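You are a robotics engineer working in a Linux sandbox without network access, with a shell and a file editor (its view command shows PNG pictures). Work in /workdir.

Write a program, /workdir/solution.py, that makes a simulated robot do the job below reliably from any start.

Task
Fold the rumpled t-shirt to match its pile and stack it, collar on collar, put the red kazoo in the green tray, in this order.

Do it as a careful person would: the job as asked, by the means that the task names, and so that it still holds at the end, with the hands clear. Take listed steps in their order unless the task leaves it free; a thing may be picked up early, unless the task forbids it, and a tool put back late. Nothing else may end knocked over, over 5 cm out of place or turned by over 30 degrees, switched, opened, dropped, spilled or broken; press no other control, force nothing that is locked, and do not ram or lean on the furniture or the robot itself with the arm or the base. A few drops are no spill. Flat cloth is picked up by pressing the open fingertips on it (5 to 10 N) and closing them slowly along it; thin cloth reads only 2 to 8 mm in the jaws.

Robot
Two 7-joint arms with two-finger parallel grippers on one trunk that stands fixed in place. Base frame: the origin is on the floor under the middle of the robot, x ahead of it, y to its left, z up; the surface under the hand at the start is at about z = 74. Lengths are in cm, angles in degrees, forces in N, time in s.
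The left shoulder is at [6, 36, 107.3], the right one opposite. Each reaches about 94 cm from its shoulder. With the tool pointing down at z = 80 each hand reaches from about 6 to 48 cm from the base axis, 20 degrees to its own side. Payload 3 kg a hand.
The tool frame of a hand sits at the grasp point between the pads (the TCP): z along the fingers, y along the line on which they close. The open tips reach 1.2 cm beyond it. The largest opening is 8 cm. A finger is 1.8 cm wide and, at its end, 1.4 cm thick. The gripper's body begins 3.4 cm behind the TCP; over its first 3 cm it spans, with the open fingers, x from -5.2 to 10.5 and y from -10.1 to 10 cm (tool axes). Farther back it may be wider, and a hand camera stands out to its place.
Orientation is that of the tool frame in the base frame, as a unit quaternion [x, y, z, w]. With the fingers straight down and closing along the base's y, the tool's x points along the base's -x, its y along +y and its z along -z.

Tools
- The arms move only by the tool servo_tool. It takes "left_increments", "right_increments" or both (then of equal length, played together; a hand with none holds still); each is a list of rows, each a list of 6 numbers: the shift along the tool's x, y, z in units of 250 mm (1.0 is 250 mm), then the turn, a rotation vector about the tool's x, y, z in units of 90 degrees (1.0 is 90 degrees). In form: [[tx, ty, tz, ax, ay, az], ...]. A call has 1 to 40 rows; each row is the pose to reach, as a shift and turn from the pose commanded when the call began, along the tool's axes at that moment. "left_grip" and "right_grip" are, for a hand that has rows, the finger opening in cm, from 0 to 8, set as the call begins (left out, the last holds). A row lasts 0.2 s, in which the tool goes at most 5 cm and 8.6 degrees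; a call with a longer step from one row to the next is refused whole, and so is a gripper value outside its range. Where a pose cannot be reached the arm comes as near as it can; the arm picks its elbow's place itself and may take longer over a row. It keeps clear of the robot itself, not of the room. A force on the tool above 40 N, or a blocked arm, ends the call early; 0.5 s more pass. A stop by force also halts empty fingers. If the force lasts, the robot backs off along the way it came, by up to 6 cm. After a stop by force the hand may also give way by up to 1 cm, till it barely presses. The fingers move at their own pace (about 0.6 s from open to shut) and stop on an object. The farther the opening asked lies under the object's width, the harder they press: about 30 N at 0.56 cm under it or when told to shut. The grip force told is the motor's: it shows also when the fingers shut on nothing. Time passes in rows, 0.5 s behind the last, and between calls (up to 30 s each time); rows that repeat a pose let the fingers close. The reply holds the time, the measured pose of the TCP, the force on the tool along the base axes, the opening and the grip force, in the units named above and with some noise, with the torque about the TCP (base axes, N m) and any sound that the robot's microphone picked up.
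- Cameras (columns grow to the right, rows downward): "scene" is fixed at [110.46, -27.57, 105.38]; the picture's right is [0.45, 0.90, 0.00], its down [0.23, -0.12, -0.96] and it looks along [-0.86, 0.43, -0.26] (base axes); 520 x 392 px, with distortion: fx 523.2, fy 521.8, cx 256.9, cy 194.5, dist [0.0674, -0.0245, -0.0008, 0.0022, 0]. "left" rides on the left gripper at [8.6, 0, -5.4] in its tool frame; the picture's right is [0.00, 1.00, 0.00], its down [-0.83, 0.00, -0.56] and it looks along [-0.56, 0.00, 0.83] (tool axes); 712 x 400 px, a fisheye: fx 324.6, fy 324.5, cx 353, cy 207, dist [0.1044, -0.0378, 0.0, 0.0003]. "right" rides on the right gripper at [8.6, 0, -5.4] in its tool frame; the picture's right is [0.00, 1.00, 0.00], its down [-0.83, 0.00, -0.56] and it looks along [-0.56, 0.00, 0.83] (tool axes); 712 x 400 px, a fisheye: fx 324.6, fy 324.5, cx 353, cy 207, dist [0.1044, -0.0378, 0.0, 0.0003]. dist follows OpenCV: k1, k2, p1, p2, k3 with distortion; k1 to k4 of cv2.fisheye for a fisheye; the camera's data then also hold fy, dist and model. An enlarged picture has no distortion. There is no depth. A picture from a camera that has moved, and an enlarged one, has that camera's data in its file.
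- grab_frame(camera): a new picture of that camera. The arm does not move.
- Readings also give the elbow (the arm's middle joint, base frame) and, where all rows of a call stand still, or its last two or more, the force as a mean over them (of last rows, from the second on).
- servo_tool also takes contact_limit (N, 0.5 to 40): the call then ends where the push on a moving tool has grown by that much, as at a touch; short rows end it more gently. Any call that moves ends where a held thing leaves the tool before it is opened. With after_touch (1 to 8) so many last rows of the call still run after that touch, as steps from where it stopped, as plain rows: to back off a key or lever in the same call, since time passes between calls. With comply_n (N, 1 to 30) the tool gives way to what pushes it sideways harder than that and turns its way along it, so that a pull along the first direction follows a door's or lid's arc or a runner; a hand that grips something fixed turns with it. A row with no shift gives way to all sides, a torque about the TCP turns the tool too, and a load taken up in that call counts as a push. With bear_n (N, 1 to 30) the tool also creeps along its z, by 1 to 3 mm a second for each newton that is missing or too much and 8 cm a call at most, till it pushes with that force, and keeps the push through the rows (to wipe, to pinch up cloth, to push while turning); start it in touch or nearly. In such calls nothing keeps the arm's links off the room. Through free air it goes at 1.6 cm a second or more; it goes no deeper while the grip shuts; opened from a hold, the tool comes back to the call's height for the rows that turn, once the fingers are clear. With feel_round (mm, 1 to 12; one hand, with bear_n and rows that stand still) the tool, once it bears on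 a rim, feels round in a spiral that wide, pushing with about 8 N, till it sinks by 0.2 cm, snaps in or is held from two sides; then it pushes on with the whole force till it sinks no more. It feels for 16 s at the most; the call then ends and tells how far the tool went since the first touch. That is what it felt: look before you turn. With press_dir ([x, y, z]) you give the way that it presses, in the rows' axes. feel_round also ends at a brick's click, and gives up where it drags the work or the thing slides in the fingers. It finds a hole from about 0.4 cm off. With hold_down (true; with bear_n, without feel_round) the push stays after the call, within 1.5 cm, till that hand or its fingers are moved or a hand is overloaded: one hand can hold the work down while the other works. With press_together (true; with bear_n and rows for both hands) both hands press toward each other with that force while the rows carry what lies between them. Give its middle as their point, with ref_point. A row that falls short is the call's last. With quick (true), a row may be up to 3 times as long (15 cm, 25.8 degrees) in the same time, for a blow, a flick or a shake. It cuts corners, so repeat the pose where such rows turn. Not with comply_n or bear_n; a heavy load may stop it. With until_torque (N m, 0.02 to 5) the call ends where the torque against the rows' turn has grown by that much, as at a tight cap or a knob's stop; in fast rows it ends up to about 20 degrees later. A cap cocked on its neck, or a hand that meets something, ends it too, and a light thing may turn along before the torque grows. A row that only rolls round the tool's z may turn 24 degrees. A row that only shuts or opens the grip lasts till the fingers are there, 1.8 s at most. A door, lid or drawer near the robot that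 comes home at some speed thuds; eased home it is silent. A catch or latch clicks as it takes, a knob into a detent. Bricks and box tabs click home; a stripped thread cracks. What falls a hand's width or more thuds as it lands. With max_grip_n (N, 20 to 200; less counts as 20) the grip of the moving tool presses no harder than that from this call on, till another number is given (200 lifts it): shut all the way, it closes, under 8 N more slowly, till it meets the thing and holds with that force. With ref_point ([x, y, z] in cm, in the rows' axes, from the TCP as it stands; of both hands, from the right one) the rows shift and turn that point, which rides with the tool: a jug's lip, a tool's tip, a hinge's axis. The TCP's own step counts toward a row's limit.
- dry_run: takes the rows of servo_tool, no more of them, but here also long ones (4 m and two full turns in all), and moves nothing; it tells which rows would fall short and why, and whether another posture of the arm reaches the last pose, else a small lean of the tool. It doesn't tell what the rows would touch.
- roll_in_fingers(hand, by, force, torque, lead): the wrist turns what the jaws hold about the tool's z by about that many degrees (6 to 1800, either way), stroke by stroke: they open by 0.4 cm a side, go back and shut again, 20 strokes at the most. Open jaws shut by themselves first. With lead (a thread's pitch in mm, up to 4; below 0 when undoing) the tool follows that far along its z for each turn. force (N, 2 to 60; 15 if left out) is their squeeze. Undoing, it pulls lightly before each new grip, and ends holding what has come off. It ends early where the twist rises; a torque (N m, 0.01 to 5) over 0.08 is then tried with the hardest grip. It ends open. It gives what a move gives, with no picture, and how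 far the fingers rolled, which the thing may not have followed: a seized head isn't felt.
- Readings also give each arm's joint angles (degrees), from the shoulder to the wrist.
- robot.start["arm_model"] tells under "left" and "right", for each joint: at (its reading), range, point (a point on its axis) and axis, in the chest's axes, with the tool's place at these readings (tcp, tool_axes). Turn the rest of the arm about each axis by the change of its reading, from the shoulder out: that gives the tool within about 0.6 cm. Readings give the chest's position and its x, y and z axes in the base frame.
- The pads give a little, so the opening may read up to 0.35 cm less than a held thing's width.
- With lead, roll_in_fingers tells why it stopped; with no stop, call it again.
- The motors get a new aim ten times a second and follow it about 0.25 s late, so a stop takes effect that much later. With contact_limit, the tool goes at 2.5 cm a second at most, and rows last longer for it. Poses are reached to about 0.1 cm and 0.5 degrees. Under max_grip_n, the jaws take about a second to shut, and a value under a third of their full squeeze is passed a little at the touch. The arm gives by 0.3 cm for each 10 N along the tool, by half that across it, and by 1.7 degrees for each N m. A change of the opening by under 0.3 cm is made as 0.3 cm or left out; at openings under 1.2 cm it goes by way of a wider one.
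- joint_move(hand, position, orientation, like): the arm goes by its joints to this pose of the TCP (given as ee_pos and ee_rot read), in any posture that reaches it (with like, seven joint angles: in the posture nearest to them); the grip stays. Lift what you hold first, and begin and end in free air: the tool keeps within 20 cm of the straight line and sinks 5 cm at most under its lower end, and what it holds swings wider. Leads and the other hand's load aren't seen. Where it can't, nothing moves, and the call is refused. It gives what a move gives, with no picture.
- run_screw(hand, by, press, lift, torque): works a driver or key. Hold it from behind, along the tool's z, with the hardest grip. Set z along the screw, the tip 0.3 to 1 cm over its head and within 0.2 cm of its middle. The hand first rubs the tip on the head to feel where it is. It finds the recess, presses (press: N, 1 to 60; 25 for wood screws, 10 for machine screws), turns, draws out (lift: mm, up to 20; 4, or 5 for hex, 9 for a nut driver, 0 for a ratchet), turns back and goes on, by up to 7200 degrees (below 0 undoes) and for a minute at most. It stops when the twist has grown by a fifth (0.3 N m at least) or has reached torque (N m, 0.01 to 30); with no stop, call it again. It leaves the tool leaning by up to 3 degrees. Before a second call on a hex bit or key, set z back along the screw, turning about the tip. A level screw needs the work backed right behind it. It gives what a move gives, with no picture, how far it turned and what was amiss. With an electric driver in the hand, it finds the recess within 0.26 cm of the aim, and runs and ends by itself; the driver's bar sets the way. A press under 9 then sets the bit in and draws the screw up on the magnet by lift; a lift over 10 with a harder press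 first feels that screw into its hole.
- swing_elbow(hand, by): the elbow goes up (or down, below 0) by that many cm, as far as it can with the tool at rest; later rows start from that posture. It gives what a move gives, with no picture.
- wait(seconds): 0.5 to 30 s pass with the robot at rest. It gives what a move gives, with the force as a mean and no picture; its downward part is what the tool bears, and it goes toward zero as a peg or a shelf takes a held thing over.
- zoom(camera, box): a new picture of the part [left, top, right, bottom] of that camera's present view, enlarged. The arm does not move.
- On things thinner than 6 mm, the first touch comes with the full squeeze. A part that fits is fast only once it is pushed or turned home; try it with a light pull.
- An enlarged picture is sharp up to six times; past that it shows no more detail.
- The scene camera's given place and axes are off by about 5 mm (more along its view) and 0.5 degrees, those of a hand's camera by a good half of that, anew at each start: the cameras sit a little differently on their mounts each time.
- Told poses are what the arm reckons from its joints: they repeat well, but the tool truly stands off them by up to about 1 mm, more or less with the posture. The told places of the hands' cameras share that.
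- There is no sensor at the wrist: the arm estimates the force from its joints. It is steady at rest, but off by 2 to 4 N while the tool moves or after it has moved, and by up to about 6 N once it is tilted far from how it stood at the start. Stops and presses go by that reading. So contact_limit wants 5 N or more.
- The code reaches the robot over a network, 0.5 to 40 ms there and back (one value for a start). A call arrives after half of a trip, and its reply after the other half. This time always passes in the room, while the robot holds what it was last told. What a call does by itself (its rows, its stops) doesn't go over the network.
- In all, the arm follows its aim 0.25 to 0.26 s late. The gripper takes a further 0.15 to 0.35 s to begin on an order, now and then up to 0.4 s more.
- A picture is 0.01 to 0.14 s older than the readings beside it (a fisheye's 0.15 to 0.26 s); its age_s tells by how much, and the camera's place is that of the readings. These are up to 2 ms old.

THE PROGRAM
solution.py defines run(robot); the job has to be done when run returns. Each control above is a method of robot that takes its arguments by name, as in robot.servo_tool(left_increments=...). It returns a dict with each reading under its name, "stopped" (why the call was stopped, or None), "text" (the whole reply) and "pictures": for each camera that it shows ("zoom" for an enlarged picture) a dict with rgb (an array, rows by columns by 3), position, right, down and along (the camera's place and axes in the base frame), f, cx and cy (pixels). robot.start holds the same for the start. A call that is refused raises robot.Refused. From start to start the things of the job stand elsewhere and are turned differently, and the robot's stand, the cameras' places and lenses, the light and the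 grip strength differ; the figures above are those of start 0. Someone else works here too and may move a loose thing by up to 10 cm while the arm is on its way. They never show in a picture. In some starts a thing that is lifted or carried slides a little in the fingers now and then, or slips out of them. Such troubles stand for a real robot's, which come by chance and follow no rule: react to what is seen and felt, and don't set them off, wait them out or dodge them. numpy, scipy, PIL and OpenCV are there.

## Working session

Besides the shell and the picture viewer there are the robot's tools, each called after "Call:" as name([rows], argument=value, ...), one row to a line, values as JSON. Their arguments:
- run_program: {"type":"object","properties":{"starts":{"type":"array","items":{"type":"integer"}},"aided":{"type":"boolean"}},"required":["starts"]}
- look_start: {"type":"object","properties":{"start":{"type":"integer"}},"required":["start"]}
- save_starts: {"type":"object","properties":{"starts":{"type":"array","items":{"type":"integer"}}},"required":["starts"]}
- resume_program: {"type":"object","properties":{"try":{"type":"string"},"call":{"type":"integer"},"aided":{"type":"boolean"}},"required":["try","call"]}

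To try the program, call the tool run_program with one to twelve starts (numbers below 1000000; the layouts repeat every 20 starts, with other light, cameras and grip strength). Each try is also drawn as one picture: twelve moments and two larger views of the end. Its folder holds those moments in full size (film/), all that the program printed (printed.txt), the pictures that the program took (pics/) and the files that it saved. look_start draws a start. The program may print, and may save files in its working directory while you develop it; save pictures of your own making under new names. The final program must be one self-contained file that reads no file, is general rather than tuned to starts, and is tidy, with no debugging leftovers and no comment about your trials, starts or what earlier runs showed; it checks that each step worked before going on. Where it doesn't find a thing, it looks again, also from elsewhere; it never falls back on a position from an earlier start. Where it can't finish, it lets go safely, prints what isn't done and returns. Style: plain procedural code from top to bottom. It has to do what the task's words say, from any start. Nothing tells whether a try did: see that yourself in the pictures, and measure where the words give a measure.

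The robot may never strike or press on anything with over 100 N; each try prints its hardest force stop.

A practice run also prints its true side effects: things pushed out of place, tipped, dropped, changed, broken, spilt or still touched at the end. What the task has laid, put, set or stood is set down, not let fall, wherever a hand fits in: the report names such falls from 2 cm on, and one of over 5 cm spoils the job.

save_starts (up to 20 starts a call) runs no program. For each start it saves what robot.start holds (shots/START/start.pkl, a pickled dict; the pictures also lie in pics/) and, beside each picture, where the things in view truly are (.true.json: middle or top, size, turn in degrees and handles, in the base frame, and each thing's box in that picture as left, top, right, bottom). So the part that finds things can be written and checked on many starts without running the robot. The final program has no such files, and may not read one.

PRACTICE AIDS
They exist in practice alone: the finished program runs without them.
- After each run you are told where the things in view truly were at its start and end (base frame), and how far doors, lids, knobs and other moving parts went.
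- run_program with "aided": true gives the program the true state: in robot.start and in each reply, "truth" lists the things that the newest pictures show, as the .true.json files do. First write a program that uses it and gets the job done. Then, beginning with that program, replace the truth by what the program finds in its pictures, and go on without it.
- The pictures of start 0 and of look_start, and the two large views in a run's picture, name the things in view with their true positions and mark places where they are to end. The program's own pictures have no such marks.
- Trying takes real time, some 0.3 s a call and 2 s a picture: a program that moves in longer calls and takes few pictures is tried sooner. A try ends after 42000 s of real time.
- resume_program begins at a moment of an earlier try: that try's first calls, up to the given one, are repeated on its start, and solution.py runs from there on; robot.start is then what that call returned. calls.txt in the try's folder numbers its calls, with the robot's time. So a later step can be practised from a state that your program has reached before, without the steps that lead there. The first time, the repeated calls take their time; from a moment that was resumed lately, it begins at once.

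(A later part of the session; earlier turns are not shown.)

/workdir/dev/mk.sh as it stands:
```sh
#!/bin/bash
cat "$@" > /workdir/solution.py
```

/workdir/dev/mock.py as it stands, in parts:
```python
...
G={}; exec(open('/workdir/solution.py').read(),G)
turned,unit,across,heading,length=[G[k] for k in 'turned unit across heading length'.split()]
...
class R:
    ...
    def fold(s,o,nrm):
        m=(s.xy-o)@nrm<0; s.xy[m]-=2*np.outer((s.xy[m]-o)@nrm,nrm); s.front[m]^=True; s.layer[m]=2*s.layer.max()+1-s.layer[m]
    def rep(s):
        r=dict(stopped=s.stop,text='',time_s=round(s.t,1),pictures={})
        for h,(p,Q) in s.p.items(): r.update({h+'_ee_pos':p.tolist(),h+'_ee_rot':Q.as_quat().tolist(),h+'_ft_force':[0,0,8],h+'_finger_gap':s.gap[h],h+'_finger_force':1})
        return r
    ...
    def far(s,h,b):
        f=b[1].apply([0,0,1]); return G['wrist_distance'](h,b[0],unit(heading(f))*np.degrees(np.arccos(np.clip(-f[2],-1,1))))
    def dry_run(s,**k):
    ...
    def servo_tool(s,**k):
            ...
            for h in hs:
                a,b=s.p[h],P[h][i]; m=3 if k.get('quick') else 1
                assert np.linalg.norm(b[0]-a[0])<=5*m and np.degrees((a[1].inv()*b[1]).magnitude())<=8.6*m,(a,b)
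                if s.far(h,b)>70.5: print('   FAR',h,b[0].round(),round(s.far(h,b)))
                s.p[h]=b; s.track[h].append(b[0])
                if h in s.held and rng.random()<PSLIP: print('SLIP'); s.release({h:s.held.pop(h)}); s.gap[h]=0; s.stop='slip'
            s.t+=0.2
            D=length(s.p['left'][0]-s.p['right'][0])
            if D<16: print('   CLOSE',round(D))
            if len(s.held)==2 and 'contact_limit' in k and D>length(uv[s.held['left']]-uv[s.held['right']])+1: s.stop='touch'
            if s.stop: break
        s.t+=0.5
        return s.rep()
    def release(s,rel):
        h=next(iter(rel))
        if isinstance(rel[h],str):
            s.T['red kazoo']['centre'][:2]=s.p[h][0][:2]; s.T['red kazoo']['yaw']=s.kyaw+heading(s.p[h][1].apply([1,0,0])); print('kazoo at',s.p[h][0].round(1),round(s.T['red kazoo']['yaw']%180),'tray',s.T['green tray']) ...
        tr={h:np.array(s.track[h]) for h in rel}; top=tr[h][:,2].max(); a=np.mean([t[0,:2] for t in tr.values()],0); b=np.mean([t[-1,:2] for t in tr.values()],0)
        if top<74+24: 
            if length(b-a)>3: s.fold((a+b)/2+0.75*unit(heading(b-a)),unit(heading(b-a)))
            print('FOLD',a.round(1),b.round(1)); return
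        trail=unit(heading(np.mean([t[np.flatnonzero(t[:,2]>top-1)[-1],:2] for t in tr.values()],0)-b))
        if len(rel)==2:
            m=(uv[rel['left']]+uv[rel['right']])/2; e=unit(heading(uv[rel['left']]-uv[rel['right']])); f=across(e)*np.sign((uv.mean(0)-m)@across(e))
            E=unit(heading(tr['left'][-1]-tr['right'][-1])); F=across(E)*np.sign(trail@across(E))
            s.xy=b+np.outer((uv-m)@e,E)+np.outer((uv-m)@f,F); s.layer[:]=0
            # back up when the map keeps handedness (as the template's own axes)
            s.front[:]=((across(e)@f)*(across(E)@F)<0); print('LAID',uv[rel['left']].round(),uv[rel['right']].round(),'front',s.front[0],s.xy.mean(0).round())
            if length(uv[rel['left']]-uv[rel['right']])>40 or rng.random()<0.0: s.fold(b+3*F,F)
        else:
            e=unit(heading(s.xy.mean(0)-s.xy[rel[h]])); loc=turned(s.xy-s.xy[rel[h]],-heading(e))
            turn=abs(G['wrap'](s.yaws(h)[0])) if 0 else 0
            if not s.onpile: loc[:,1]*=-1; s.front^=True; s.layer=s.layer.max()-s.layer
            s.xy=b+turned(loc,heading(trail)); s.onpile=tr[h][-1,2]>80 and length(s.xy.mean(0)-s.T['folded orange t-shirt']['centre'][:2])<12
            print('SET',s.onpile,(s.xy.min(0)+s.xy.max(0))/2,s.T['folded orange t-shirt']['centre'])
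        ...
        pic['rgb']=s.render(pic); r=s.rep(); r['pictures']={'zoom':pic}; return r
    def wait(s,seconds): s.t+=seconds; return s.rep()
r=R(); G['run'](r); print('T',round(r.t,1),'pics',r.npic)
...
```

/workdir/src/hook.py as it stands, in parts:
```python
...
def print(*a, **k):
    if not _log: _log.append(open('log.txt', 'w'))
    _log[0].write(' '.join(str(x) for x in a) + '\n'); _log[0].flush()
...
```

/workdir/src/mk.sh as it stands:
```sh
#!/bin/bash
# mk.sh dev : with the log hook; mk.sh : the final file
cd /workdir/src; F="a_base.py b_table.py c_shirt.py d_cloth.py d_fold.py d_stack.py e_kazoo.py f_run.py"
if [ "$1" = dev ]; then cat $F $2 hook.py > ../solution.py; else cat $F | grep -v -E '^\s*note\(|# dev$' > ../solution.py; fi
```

```bash
cd /workdir; python3 - <<'EOF'
s=open('dev/mock.py').read()
s=s.replace("h+'_finger_force':1})","h+'_finger_force':1,h+'_joint angles':[0]*7})")
s=s.replace("return G['wrist_distance'](h,b[0],unit(heading(f))*np.degrees(np.arccos(np.clip(-f[2],-1,1))))","return G['wrist_distance'](h,np.array([*b[0],0,*(unit(heading(f))*np.degrees(np.arccos(np.clip(-f[2],-1,1))))]))")
old=s[s.index("        if top<74+24: \n"):s.index("        trail=unit(")]
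new='''        if len(rel)==2 and top<77.2 and length(b-a)>0.5:
            l0,l1=(tr['left'][k,:2]-tr['right'][k,:2] for k in (0,-1)); s.xy=b+turned(s.xy-a,heading(l1)-heading(l0)); print('SHIFT',a.round(1),b.round(1),round(heading(l1)-heading(l0))); return
        if len(rel)==1 and top<74+24:
            t=tr[h][:,:2]; ang=heading(t[0]-s.xy.mean(0)); a0=ang; w=t[0]-18*unit(ang)
            for p,q in zip(t[:-1],t[1:]):
                for k in np.linspace(0,1,8): x=p+(q-p)*k; ang=heading(x-w); w=x-18*unit(ang)
            s.xy=t[-1]+turned(s.xy-t[0],ang-a0); c=s.T['folded orange t-shirt']['centre'][:2]; s.onpile=length(s.xy.mean(0)-c)<12
            print('DRAG',s.onpile,s.xy.mean(0).round(1),c); return
        if top<74+24:
            if length(b-a)>3: s.fold((a+b)/2+(0.75 if length(tr['left'][0]-tr['right'][0])>22 else -1.5)*unit(heading(b-a)),unit(heading(b-a)))
            print('FOLD',a.round(1),b.round(1)); return
'''
s=s.replace(old,new)
s=s.replace("    def wait(s,seconds)","    def joint_move(s,hand,position,orientation,like): s.p[hand]=(np.array(position),Rot.from_quat(orientation)); print('JOINT MOVE'); return s.rep()\n    def wait(s,seconds)")
s=s.replace("if D<16: print","if D<12: print")
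open('dev/mock.py','w').write(s)
EOF
src/mk.sh dev; for n in 0 2 7 9; do echo == $n; timeout 280 python3 dev/mock.py $n 2>&1 | cut -c1-260; done
```

```text
== 0
  flat? [99.   0.6 99.   0.2] overlap 0.36 front False score 38 missing 492 out 0
  flat? [ 4.1  1.2 99.   3.1] overlap 0.67 front False score 79 missing 184 out 0
  flat? [0.1 0.2 0.3 0.2] overlap 0.99 front True score 194 missing 0 out 0
  flat? [0.1 0.  0.2 0.2] overlap 0.99 front False score 174 missing 0 out 0
  side 1 places {'left': array([35.68034552,  6.15263968]), 'right': array([ 34.30680902, -23.3201822 ])} goals {'left': array([43.05892756,  7.86711751]), 'right': array([ 57.2866757 , -17.98060996])} ok True
  first crease excess [-0.2 -0.2] moved [-0.1 -0. ]
  side -1 places {'left': array([61.90536344, 12.79523827]), 'right': array([ 77.1096381, -12.4009655])} goals {'left': array([54.57157588, 10.73817724]), 'right': array([ 54.68888501, -18.6897838 ])} ok True
  strip [48.4 10.9] -75.6 40.8 [[-9.0, -9.1, -9.2, -9.2, -9.3, -9.3, -9.4, -9.5, -9.6, -9.6, -9.7, -9.8], [9.1, 9.1, 9.2, 9.2, 9.3, 9.4, 9.4, 9.5, 9.5, 9.6, 9.7, 9.8]]
   pair [np.float64(-1.1), np.float64(1.3), np.float64(2.0), np.float64(1.4), np.float64(3.5), np.float64(3.1)] [67, 32, 28, 59, 65, 68]
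   pair [np.float64(-0.3), np.float64(0.8), np.float64(0.8), np.float64(1.4), np.float64(3.5), np.float64(3.5)] [66, 32, 28, 58, 64, 66]
   pair [np.float64(-1.1), np.float64(3.1), np.float64(2.0), np.float64(1.4), np.float64(3.5), np.float64(3.1)] [68, 33, 29, 59, 67, 69]
   pair [np.float64(0.5), np.float64(0.8), np.float64(0.8), np.float64(1.4), np.float64(3.5), np.float64(3.5)] [66, 32, 28, 57, 62, 65]
  packet {'angle': 104.2, 'long': 20.5, 'wide': 18.8, 'label': [-1.6, 0.1], 'middle': [50.9, 1.0]} print 105 end 11.8 fill 0.97
  drag cost 9.9 [[4.0, 14.0], [15.0, 0.0], [22.0, -78.0], [30.0, -45.0]]
  way 28 of 28 [[69, -4, 77, 70, 0, 0], [81, -11, 77, 64, 9, 3], [81, -22, 77, 38, 2, 0], [77, -31, 79, 12, 0, 0], [69, -40, 86, -12, 0, 0], [58, -50, 90, -32, 0, 0], [44, -56, 82, -52, 0, 0]]
  stacked [2.  0.7] 3 union [ 24.3  20.6 173.2] pile {'middle': array([ 51.60513687, -49.19764328]), 'angle': np.float64(-9.019317626953125), 'long': 23.104400634765625, 'wide': 19.47052764892578, 'top': np.float64(78.91401827982062), 'label': array(
  kazoo (array([51.70000076, 24.        ]), 11.338994979858398, 2.535369396209717, 79.21571350097656) [0. 0.]
LAID [-14.   3.] [22. 30.] front True [65. -5.]
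LAID [-13.   2.] [-23.  30.] front True [ 52. -11.]
LAID [-13.   1.] [-22.  30.] front False [54. -9.]
FOLD [35.  -8.6] [50.2 -5.1]
FOLD [69.5  0.2] [54.6 -4. ]
FOLD [ 58.1 -26.7] [48.3 11.4]
DRAG True [ 53.1 -48.8] [51.6, -49.2]
kazoo at [36.9 21.5 75.8] 92 tray {'name': 'green tray', 'centre': [36.9, 21.5, 75.2], 'size': [16.0, 11.0, 2.5], 'yaw': -88.0, 'tilt': 0, 'foot_top_z': [74.0, 76.5]}
T 144.0 pics 16
== 2
  flat? [ 1.2 99.   6.3 99. ] overlap 0.37 front False score 39 missing 317 out 0
  flat? [0.2 0.2 0.1 0.2] overlap 0.99 front True score 194 missing 0 out 0
  flat? [0.2 0.2 0.3 0.3] overlap 0.99 front True score 195 missing 0 out 0
  flat? [0.1 0.6 0.2 0.2] overlap 0.99 front False score 174 missing 0 out 54
  flat? [99.   7.3  1.3  1.7] overlap 0.63 front False score 72 missing 197 out 10
  flat? [0.1 0.2 0.1 2.6] overlap 0.99 front False score 172 missing 0 out 0
  side -1 places {'left': array([ 40.03881658, -25.18572509]), 'right': array([ 56.40729183, -47.4832746 ])} goals {'left': array([ 58.90737624, -17.15650177]), 'right': array([ 63.62532718, -44.41175146])} ok True
  first crease excess [-0.1 -0.1] moved [-0. -0.]
  side 1 places {'left': array([79.05489613, -7.96816629]), 'right': array([ 81.55837396, -37.35250678])} goals {'left': array([ 57.2372785 , -16.10902072]), 'right': array([ 74.59426611, -39.95103927])} ok False
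  AGAIN
  flat? [ 1.3  1.1  0.5 10.1] overlap 0.89 front False score 129 missing 0 out 0
  flat? [1.1 1.3 0.5 9.7] overlap 0.89 front False score 129 missing 0 out 0
  flat? [ 1.3  1.1  0.5 10.1] overlap 0.89 front False score 129 missing 0 out 0
  flat? [99.  10.2  0.4  0.2] overlap 0.57 front False score 78 missing 287 out 0
Stopped: the shirt could not be spread flat. Not done: fold the t-shirt and stack it on its pile; put the red kazoo in the green tray.
LAID [9. 1.] [-1. 39.] front True [ 67. -25.]
LAID [-13.   2.] [-23.  30.] front False [ 59. -29.]
LAID [19. 32.] [-14.   1.] front False [ 65. -24.]
LAID [-23.  30.] [-13.   2.] front False [ 62. -24.]
FOLD [ 48.2 -36.3] [ 61.3 -30.8]
LAID [18. 33.] [-8.  1.] front False [ 63. -25.]
T 149.4 pics 18
== 7
  flat? [ 0.4 99.   0.4  9.7] overlap 0.22 front False score 41 missing 533 out 145
  flat? [99.   3.7  1.6  0.5] overlap 0.67 front True score 90 missing 205 out 0
  flat? [0.2 0.2 0.4 0.1] overlap 0.99 front False score 174 missing 0 out 0
  side -1 places {'left': array([ 37.58687624, -24.42456415]), 'right': array([ 64.66489184, -35.89966524])} goals {'left': array([52.44405675, -6.13120068]), 'right': array([ 69.22901164, -30.27995143])} ok True
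  first crease excess [ 0. -0.] moved [0. 0.]
  side 1 places {'left': array([66.09235609,  9.21586857]), 'right': array([ 82.04795082, -15.48364295])} goals {'left': array([50.63276651, -8.18241013]), 'right': array([ 77.03720434, -21.12275538])} ok True
  strip [ 74.5 -26.8] 139.6 40.8 [[-9.0, -9.1, -9.2, -9.2, -9.3, -9.3, -9.4, -9.5, -9.6, -9.6, -9.7, -9.7], [9.0, 9.0, 9.1, 9.2, 9.2, 9.3, 9.4, 9.5, 9.6, 9.6, 9.7, 9.8]]
   pair [np.float64(1.4), np.float64(-1.3), np.float64(-1.3), np.float64(1.4), np.float64(6.3), np.float64(6.3)] [46, 76, 81, 58, 68, 71]
   pair [np.float64(1.4), np.float64(-1.6), np.float64(-1.6), np.float64(1.4), np.float64(6.3), np.float64(6.3)] [45, 76, 81, 57, 68, 71]
   pair [np.float64(1.4), np.float64(-2.2), np.float64(-2.2), np.float64(-1.3), np.float64(5.5), np.float64(5.5)] [48, 76, 81, 58, 68, 71]
   pair [np.float64(1.4), np.float64(-2.0), np.float64(-2.0), np.float64(1.1), np.float64(5.6), np.float64(5.6)] [44, 76, 81, 56, 68, 71]
   pair [np.float64(1.4), np.float64(-2.6), np.float64(-2.6), np.float64(-1.3), np.float64(4.9), np.float64(4.9)] [49, 76, 81, 58, 68, 71]
   pair [np.float64(-1.3), np.float64(-2.4), np.float64(-2.4), np.float64(1.4), np.float64(3.5), np.float64(3.5)] [48, 76, 81, 33, 52, 56]
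   pair [np.float64(-1.3), np.float64(-1.1), np.float64(-1.1), np.float64(1.4), np.float64(3.5), np.float64(3.5)] [45, 76, 81, 34, 55, 59]
   pair [np.float64(-1.3), np.float64(-1.9), np.float64(-1.9), np.float64(1.4), np.float64(3.5), np.float64(3.5)] [43, 76, 81, 36, 58, 62]
  shift to [ 38.8 -23.4] 42.0
  strip [ 65.5 -14.4] 155.2 23.9 [[-16.7, -16.9, -17.1, -17.7, -18.2, -19.0, -20.0, -21.0, -21.7, -21.8, -21.6, -21.4], [7.3, 13.9, 20.2, 23.5, 23.1, 22.6, 21.9, 21.3, 20.7, 20.2, 19.5, 18.8]]
  AGAIN
  flat? [10.6 99.   0.4 10.7] overlap 0.58 front False score 68 missing 167 out 0
  flat? [99.  10.3  0.5  0.2] overlap 0.57 front False score 78 missing 292 out 0
  flat? [0.1 0.2 0.1 1.2] overlap 0.99 front False score 173 missing 0 out 0
  side -1 places {'left': array([31.69666531, -5.71829871]), 'right': array([ 42.22280677, -32.83170375])} goals {'left': array([52.8411977 , -2.89046723]), 'right': array([ 49.8097415 , -31.81704084])} ok True
  first crease excess [-0.2 -0.1] moved [-0.  0.]
  side 1 places {'left': array([74.3944739 , -0.82278814]), 'right': array([ 69.07478068, -29.82430783])} goals {'left': array([51.30178766, -2.83815313]), 'right': array([ 61.56488539, -30.47971794])} ok True
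  strip [ 55.8 -32.7] 96.3 40.8 [[-9.0, -9.1, -9.1, -9.2, -9.3, -9.3, -9.4, -9.4, -9.6, -9.6, -9.7, -9.8], [8.9, 9.1, 9.1, 9.2, 9.3, 9.3, 9.4, 9.5, 9.6, 9.6, 9.6, 9.7]]
   pair [np.float64(-0.7), np.float64(1.1), np.float64(0.6), np.float64(1.4), np.float64(3.5), np.float64(2.5)] [37, 68, 72, 64, 56, 56]
   pair [np.float64(-1.3), np.float64(1.8), np.float64(0.7), np.float64(1.4), np.float64(3.5), np.float64(0.9)] [37, 68, 72, 62, 55, 55]
   pair [np.float64(-0.1), np.float64(1.3), np.float64(0.5), np.float64(1.4), np.float64(3.5), np.float64(3.5)] [38, 68, 73, 65, 56, 57]
   pair [np.float64(-1.3), np.float64(2.6), np.float64(0.8), np.float64(1.4), np.float64(2.5), np.float64(0.9)] [37, 68, 72, 61, 53, 54]
   pair [np.float64(1.1), np.float64(1.4), np.float64(-2.2), np.float64(1.4), np.float64(3.5), np.float64(3.5)] [39, 68, 72, 66, 56, 57]
   pair [np.float64(1.4), np.float64(-2.4), np.float64(-2.4), np.float64(1.1), np.float64(0.9), np.float64(-1.4)] [58, 72, 76, 45, 30, 31]
   pair [np.float64(1.1), np.float64(-2.5), np.float64(-2.5), np.float64(1.1), np.float64(-1.4), np.float64(-1.4)] [56, 72, 76, 44, 31, 32]
   pair [np.float64(1.1), np.float64(-1.5), np.float64(-1.5), np.float64(1.4), np.float64(-1.4), np.float64(-1.4)] [54, 72, 76, 44, 33, 34]
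  shift to [ 38.8 -23.4] 42.0
  strip [ 38.2 -24.8] 43.3 42.1 [[-9.1, -9.3, -9.5, -9.7, -9.8, -9.9, -10.1, -10.3, -10.3, -10.5, -10.7, -10.0], [7.1, 10.2, 10.2, 10.2, 10.2, 10.2, 10.2, 10.2, 10.2, 10.2, 10.2, 10.2]]
   pair [np.float64(-1.3), np.float64(3.5), np.float64(3.5), np.float64(1.4), np.float64(-1.4), np.float64(-1.4)] [51, 48, 49, 66, 32, 29]
   pair [np.float64(1.1), np.float64(3.5), np.float64(3.5), np.float64(1.4), np.float64(-1.4), np.float64(-1.4)] [53, 48, 50, 65, 31, 28]
   pair [np.float64(-1.3), np.float64(3.5), np.float64(3.5), np.float64(1.4), np.float64(-1.4), np.float64(-1.4)] [50, 48, 49, 67, 34, 30]
   pair [np.float64(1.1), np.float64(3.5), np.float64(3.5), np.float64(1.4), np.float64(-1.4), np.float64(-1.4)] [54, 49, 50, 63, 30, 26]
   pair [np.float64(-0.7), np.float64(3.5), np.float64(3.5), np.float64(1.4), np.float64(-1.4), np.float64(-1.4)] [50, 48, 50, 69, 35, 32]
   pair [np.float64(1.4), np.float64(1.8), np.float64(1.8), np.float64(-0.7), np.float64(3.5), np.float64(3.5)] [76, 68, 69, 63, 25, 21]
   pair [np.float64(1.4), np.float64(1.4), np.float64(0.1), np.float64(1.4), np.float64(3.5), np.float64(3.5)] [76, 68, 69, 61, 23, 19]
   pair [np.float64(1.4), np.float64(1.9), np.float64(-0.1), np.float64(1.1), np.float64(4.5), np.float64(4.5)] [75, 68, 69, 59, 23, 19]
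  shift to [ 37.4 -24.8] 42.0
  strip [ 38.  -23.4] 40.8 40.8 [[-9.0, -9.1, -9.2, -9.2, -9.3, -9.4, -9.4, -9.5, -9.6, -9.7, -9.7, -9.7], [9.0, 9.1, 9.1, 9.2, 9.3, 9.4, 9.4, 9.5, 9.6, 9.7, 9.7, 9.8]]
   pair [np.float64(-1.3), np.float64(3.5), np.float64(3.5), np.float64(1.4), np.float64(-1.4), np.float64(-1.4)] [52, 47, 49, 65, 31, 27]
   pair [np.float64(1.1), np.float64(3.5), np.float64(3.5), np.float64(1.4), np.float64(-1.4), np.float64(-1.4)] [54, 48, 49, 64, 29, 26]
   pair [np.float64(-1.3), np.float64(3.5), np.float64(3.5), np.float64(1.4), np.float64(-1.4), np.float64(-1.4)] [51, 47, 49, 66, 32, 29]
   pair [np.float64(1.1), np.float64(3.5), np.float64(3.5), np.float64(1.4), np.float64(-1.4), np.float64(-1.4)] [55, 49, 50, 62, 28, 25]
   pair [np.float64(-1.3), np.float64(3.5), np.float64(3.5), np.float64(1.4), np.float64(-1.4), np.float64(-1.4)] [51, 47, 49, 68, 33, 30]
   pair [np.float64(1.4), np.float64(1.3), np.float64(1.3), np.float64(-1.3), np.float64(3.5), np.float64(3.5)] [76, 68, 69, 64, 25, 21]
   pair [np.float64(1.4), np.float64(0.6), np.float64(-0.0), np.float64(-0.1), np.float64(3.5), np.float64(3.5)] [76, 68, 69, 61, 23, 19]
   pair [np.float64(1.4), np.float64(1.8), np.float64(1.6), np.float64(1.1), np.float64(4.4), np.float64(4.4)] [75, 68, 68, 59, 23, 19]
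  shift to [ 38.8 -23.4] 42.0
  strip [ 38.8 -23.4] 42.0 40.8 [[-9.0, -9.1, -9.1, -9.2, -9.3, -9.4, -9.5, -9.5, -9.6, -9.6, -9.7, -9.8], [9.0, 9.1, 9.1, 9.2, 9.3, 9.3, 9.5, 9.5, 9.5, 9.7, 9.7, 9.7]]
   pair [np.float64(-1.3), np.float64(3.5), np.float64(3.5), np.float64(1.4), np.float64(-1.4), np.float64(-1.4)] [52, 48, 49, 66, 32, 28]
   pair [np.float64(1.1), np.float64(3.5), np.float64(3.5), np.float64(1.4), np.float64(-1.4), np.float64(-1.4)] [54, 48, 49, 64, 30, 27]
   pair [np.float64(-1.3), np.float64(3.5), np.float64(3.5), np.float64(1.4), np.float64(-1.4), np.float64(-1.4)] [51, 48, 49, 67, 33, 30]
   pair [np.float64(1.1), np.float64(3.5), np.float64(3.5), np.float64(1.4), np.float64(-1.4), np.float64(-1.4)] [55, 49, 50, 63, 29, 26]
   pair [np.float64(-1.3), np.float64(3.5), np.float64(3.5), np.float64(1.4), np.float64(-1.4), np.float64(-1.4)] [51, 48, 49, 69, 34, 31]
   pair [np.float64(1.4), np.float64(1.5), np.float64(1.5), np.float64(-1.3), np.float64(3.5), np.float64(3.5)] [76, 68, 69, 64, 26, 21]
   pair [np.float64(1.4), np.float64(1.0), np.float64(0.1), np.float64(-0.1), np.float64(3.5), np.float64(3.5)] [76, 68, 69, 61, 23, 19]
   pair [np.float64(1.4), np.float64(2.0), np.float64(-0.7), np.float64(1.1), np.float64(4.3), np.float64(4.3)] [75, 68, 69, 60, 23, 19]
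  shift to [ 38.8 -23.4] 42.0
  AGAIN
Stopped: the shirt could not be folded neatly onto its pile. Not done: fold the t-shirt and stack it on its pile; put the red kazoo in the green tray.
LAID [-21.  30.] [13.  1.] front True [ 66. -12.]
LAID [22. 30.] [13.  1.] front False [ 59. -13.]
FOLD [ 51.1 -30.2] [ 60.8 -18.2]
FOLD [74.1 -3.1] [ 63.8 -14.7]
SHIFT [ 59.5 -14. ] [ 53.4 -10.2] -98
LAID [18. 33.] [-8.  1.] front False [ 66. -12.]
LAID [-23.  30.] [-14.   2.] front False [ 54. -12.]
FOLD [ 37.  -19.3] [ 51.3 -17.4]
FOLD [ 71.7 -15.3] [ 56.4 -16.7]
SHIFT [ 53.7 -13.2] [ 53.4 -10.2] -54
SHIFT [ 53.  -10.8] [ 52.5 -11.2] -1
SHIFT [ 52.9 -10.6] [ 53.4 -10.2] 1
FOLD [ 53.4 -10.3] [ 53.4 -10.2]
T 193.0 pics 19
== 9
Stopped: the pile could not be measured. Not done: fold the t-shirt and stack it on its pile; put the red kazoo in the green tray.
T 12.5 pics 6
```

```bash
cd /workdir; python3 dev/lay.py; cat src/probe.py; cat runs/014_start0/log.txt | cut -c1-200 | head -60
```

```text
0 [ 51.4 -49.7] -9 table [ 27. -73.] [102.  47.] things [30. 13.] [59. 31.]
1 [ 45.8 -57.5] -27 table [ 27. -78.] [102.  42.] things [28. 12.] [61. 32.]
2 [ 56.8 -72.8] -14 table [ 37. -94.] [102.  27.] things [39. -3.] [73. 15.]
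3 [ 56.6 -37.4] 3 table [ 32. -67.] [102.  52.] things [37. 22.] [67. 41.]
4 [ 49.4 -49.1] 33 table [ 27. -73.] [102.  47.] things [29. 12.] [59. 35.]
5 [ 49.  -52.7] 33 table [ 27. -73.] [102.  48.] things [29. 12.] [61. 33.]
6 [ 56.4 -38.3] 18 table [ 32. -68.] [102.  53.] things [33. 17.] [66. 39.]
7 [ 46.  -49.6] 32 table [ 26. -77.] [102.  43.] things [31.  6.] [58. 28.]
8 [ 47.1 -45. ] -22 table [ 27. -72.] [102.  47.] things [32. 12.] [59. 33.]
9 [ 41.9 -36.6] 18 table [ 22. -68.] [101.  52.] things [23. 13.] [56. 35.]
10 [ 51.8 -49.6] 20 table [ 32. -73.] [102.  47.] things [34. 12.] [66. 31.]
11 [ 45.9 -47.5] 36 table [ 26. -72.] [102.  48.] things [31. 14.] [58. 34.]
12 [ 46.4 -53. ] -33 table [ 27. -73.] [102.  47.] things [30. 17.] [60. 36.]
13 [ 52.1 -52.3] 39 table [ 32. -77.] [102.  42.] things [35.  7.] [66. 27.]
14 [ 47.  -38.3] 9 table [ 27. -68.] [102.  51.] things [30. 21.] [61. 40.]
15 [ 44.1 -51.1] 9 table [ 22. -73.] [102.  48.] things [25. 17.] [56. 37.]
16 [ 48.8 -59.4] -19 table [ 27. -82.] [102.  37.] things [29.  7.] [60. 26.]
17 [ 46.6 -54.7] 22 table [ 27. -73.] [102.  47.] things [28. 11.] [62. 32.]
18 [ 47.3 -46.6] 14 table [ 27. -69.] [102.  51.] things [33. 15.] [62. 34.]
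19 [ 52.7 -49.1] 22 table [ 32. -78.] [102.  42.] things [35.  8.] [67. 28.]


def run(robot):
    import os, time
    me = int(os.getcwd().split('start')[-1].split('_')[0])
    now.update(robot=robot, reply=robot.start)
    now.update({hand: measured(hand, 0) for hand in HANDS})
    move({"left": [rest_pose("left")] * 3, "right": [view_pose("right", np.array([52., -10]), 58, lean=22)] * 3}, 9, grip=5)
    cases = [(c, a) for c in ((48, -28), (56, -30), (62, -38), (50, -20), (64, -48)) for a in (-100, -88, -76, -62)]
    cases += [(c, a) for c in ((46, 16), (54, 12), (52, 2), (62, -6)) for a in (62, 76, 88, 100)]
    out = open('probe.txt', 'w')
    for collar, angle in cases[me::12]:
        up = unit(angle)
        spots = [np.array(collar) + 7.5 * k * across(up) for k in (1, -1)]
        spots.sort(key=lambda s: s[0])
        for far in HANDS:
            near = HANDS[far == "left"]
            line = heading(spots[1] - spots[0])
            text = ''
            for skew in (0, 20, 40, 55):
                text += f' | {skew}:'
                for leans in ((8, 8), (18, 18), (18, 0), (0, 18)):
                    away = line + skew * SIDE[far]
                    poses = {far: np.array([*spots[1], TABLE + 1.3, away + 180 * -SIDE[far], *(-leans[1] * unit(away))]),
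                             near: np.array([*spots[0], TABLE + 1.3, away, *(leans[0] * unit(away))])}
                    paths = {}
                    for hand, pose in poses.items():
                        paths[hand] = [pose + [0, 13 * SIDE[hand], 20, 0, 0, 0], pose + [0, 0, 13, 0, 0, 0], pose]
                        paths[hand] += [pose_at(hand, pose[:2] - part * 38 * up, z, pose[3], pose[4:]) for part, z in ((0.2, 83), (0.5, 90), (0.8, 83), (1, 77.4))]
                    t = robot.dry_run(**{hand + "_increments": increments(hand, paths[hand]) for hand in HANDS})["text"]
                    text += 'x' if 'short' in t else 'O'
                    print(collar, angle, far, skew, leans, t[:400].replace('\n', ' '), file=out, flush=True)
            print(collar, angle, 'far', far, text)cat: runs/014_start0/log.txt: No such file or directory
```

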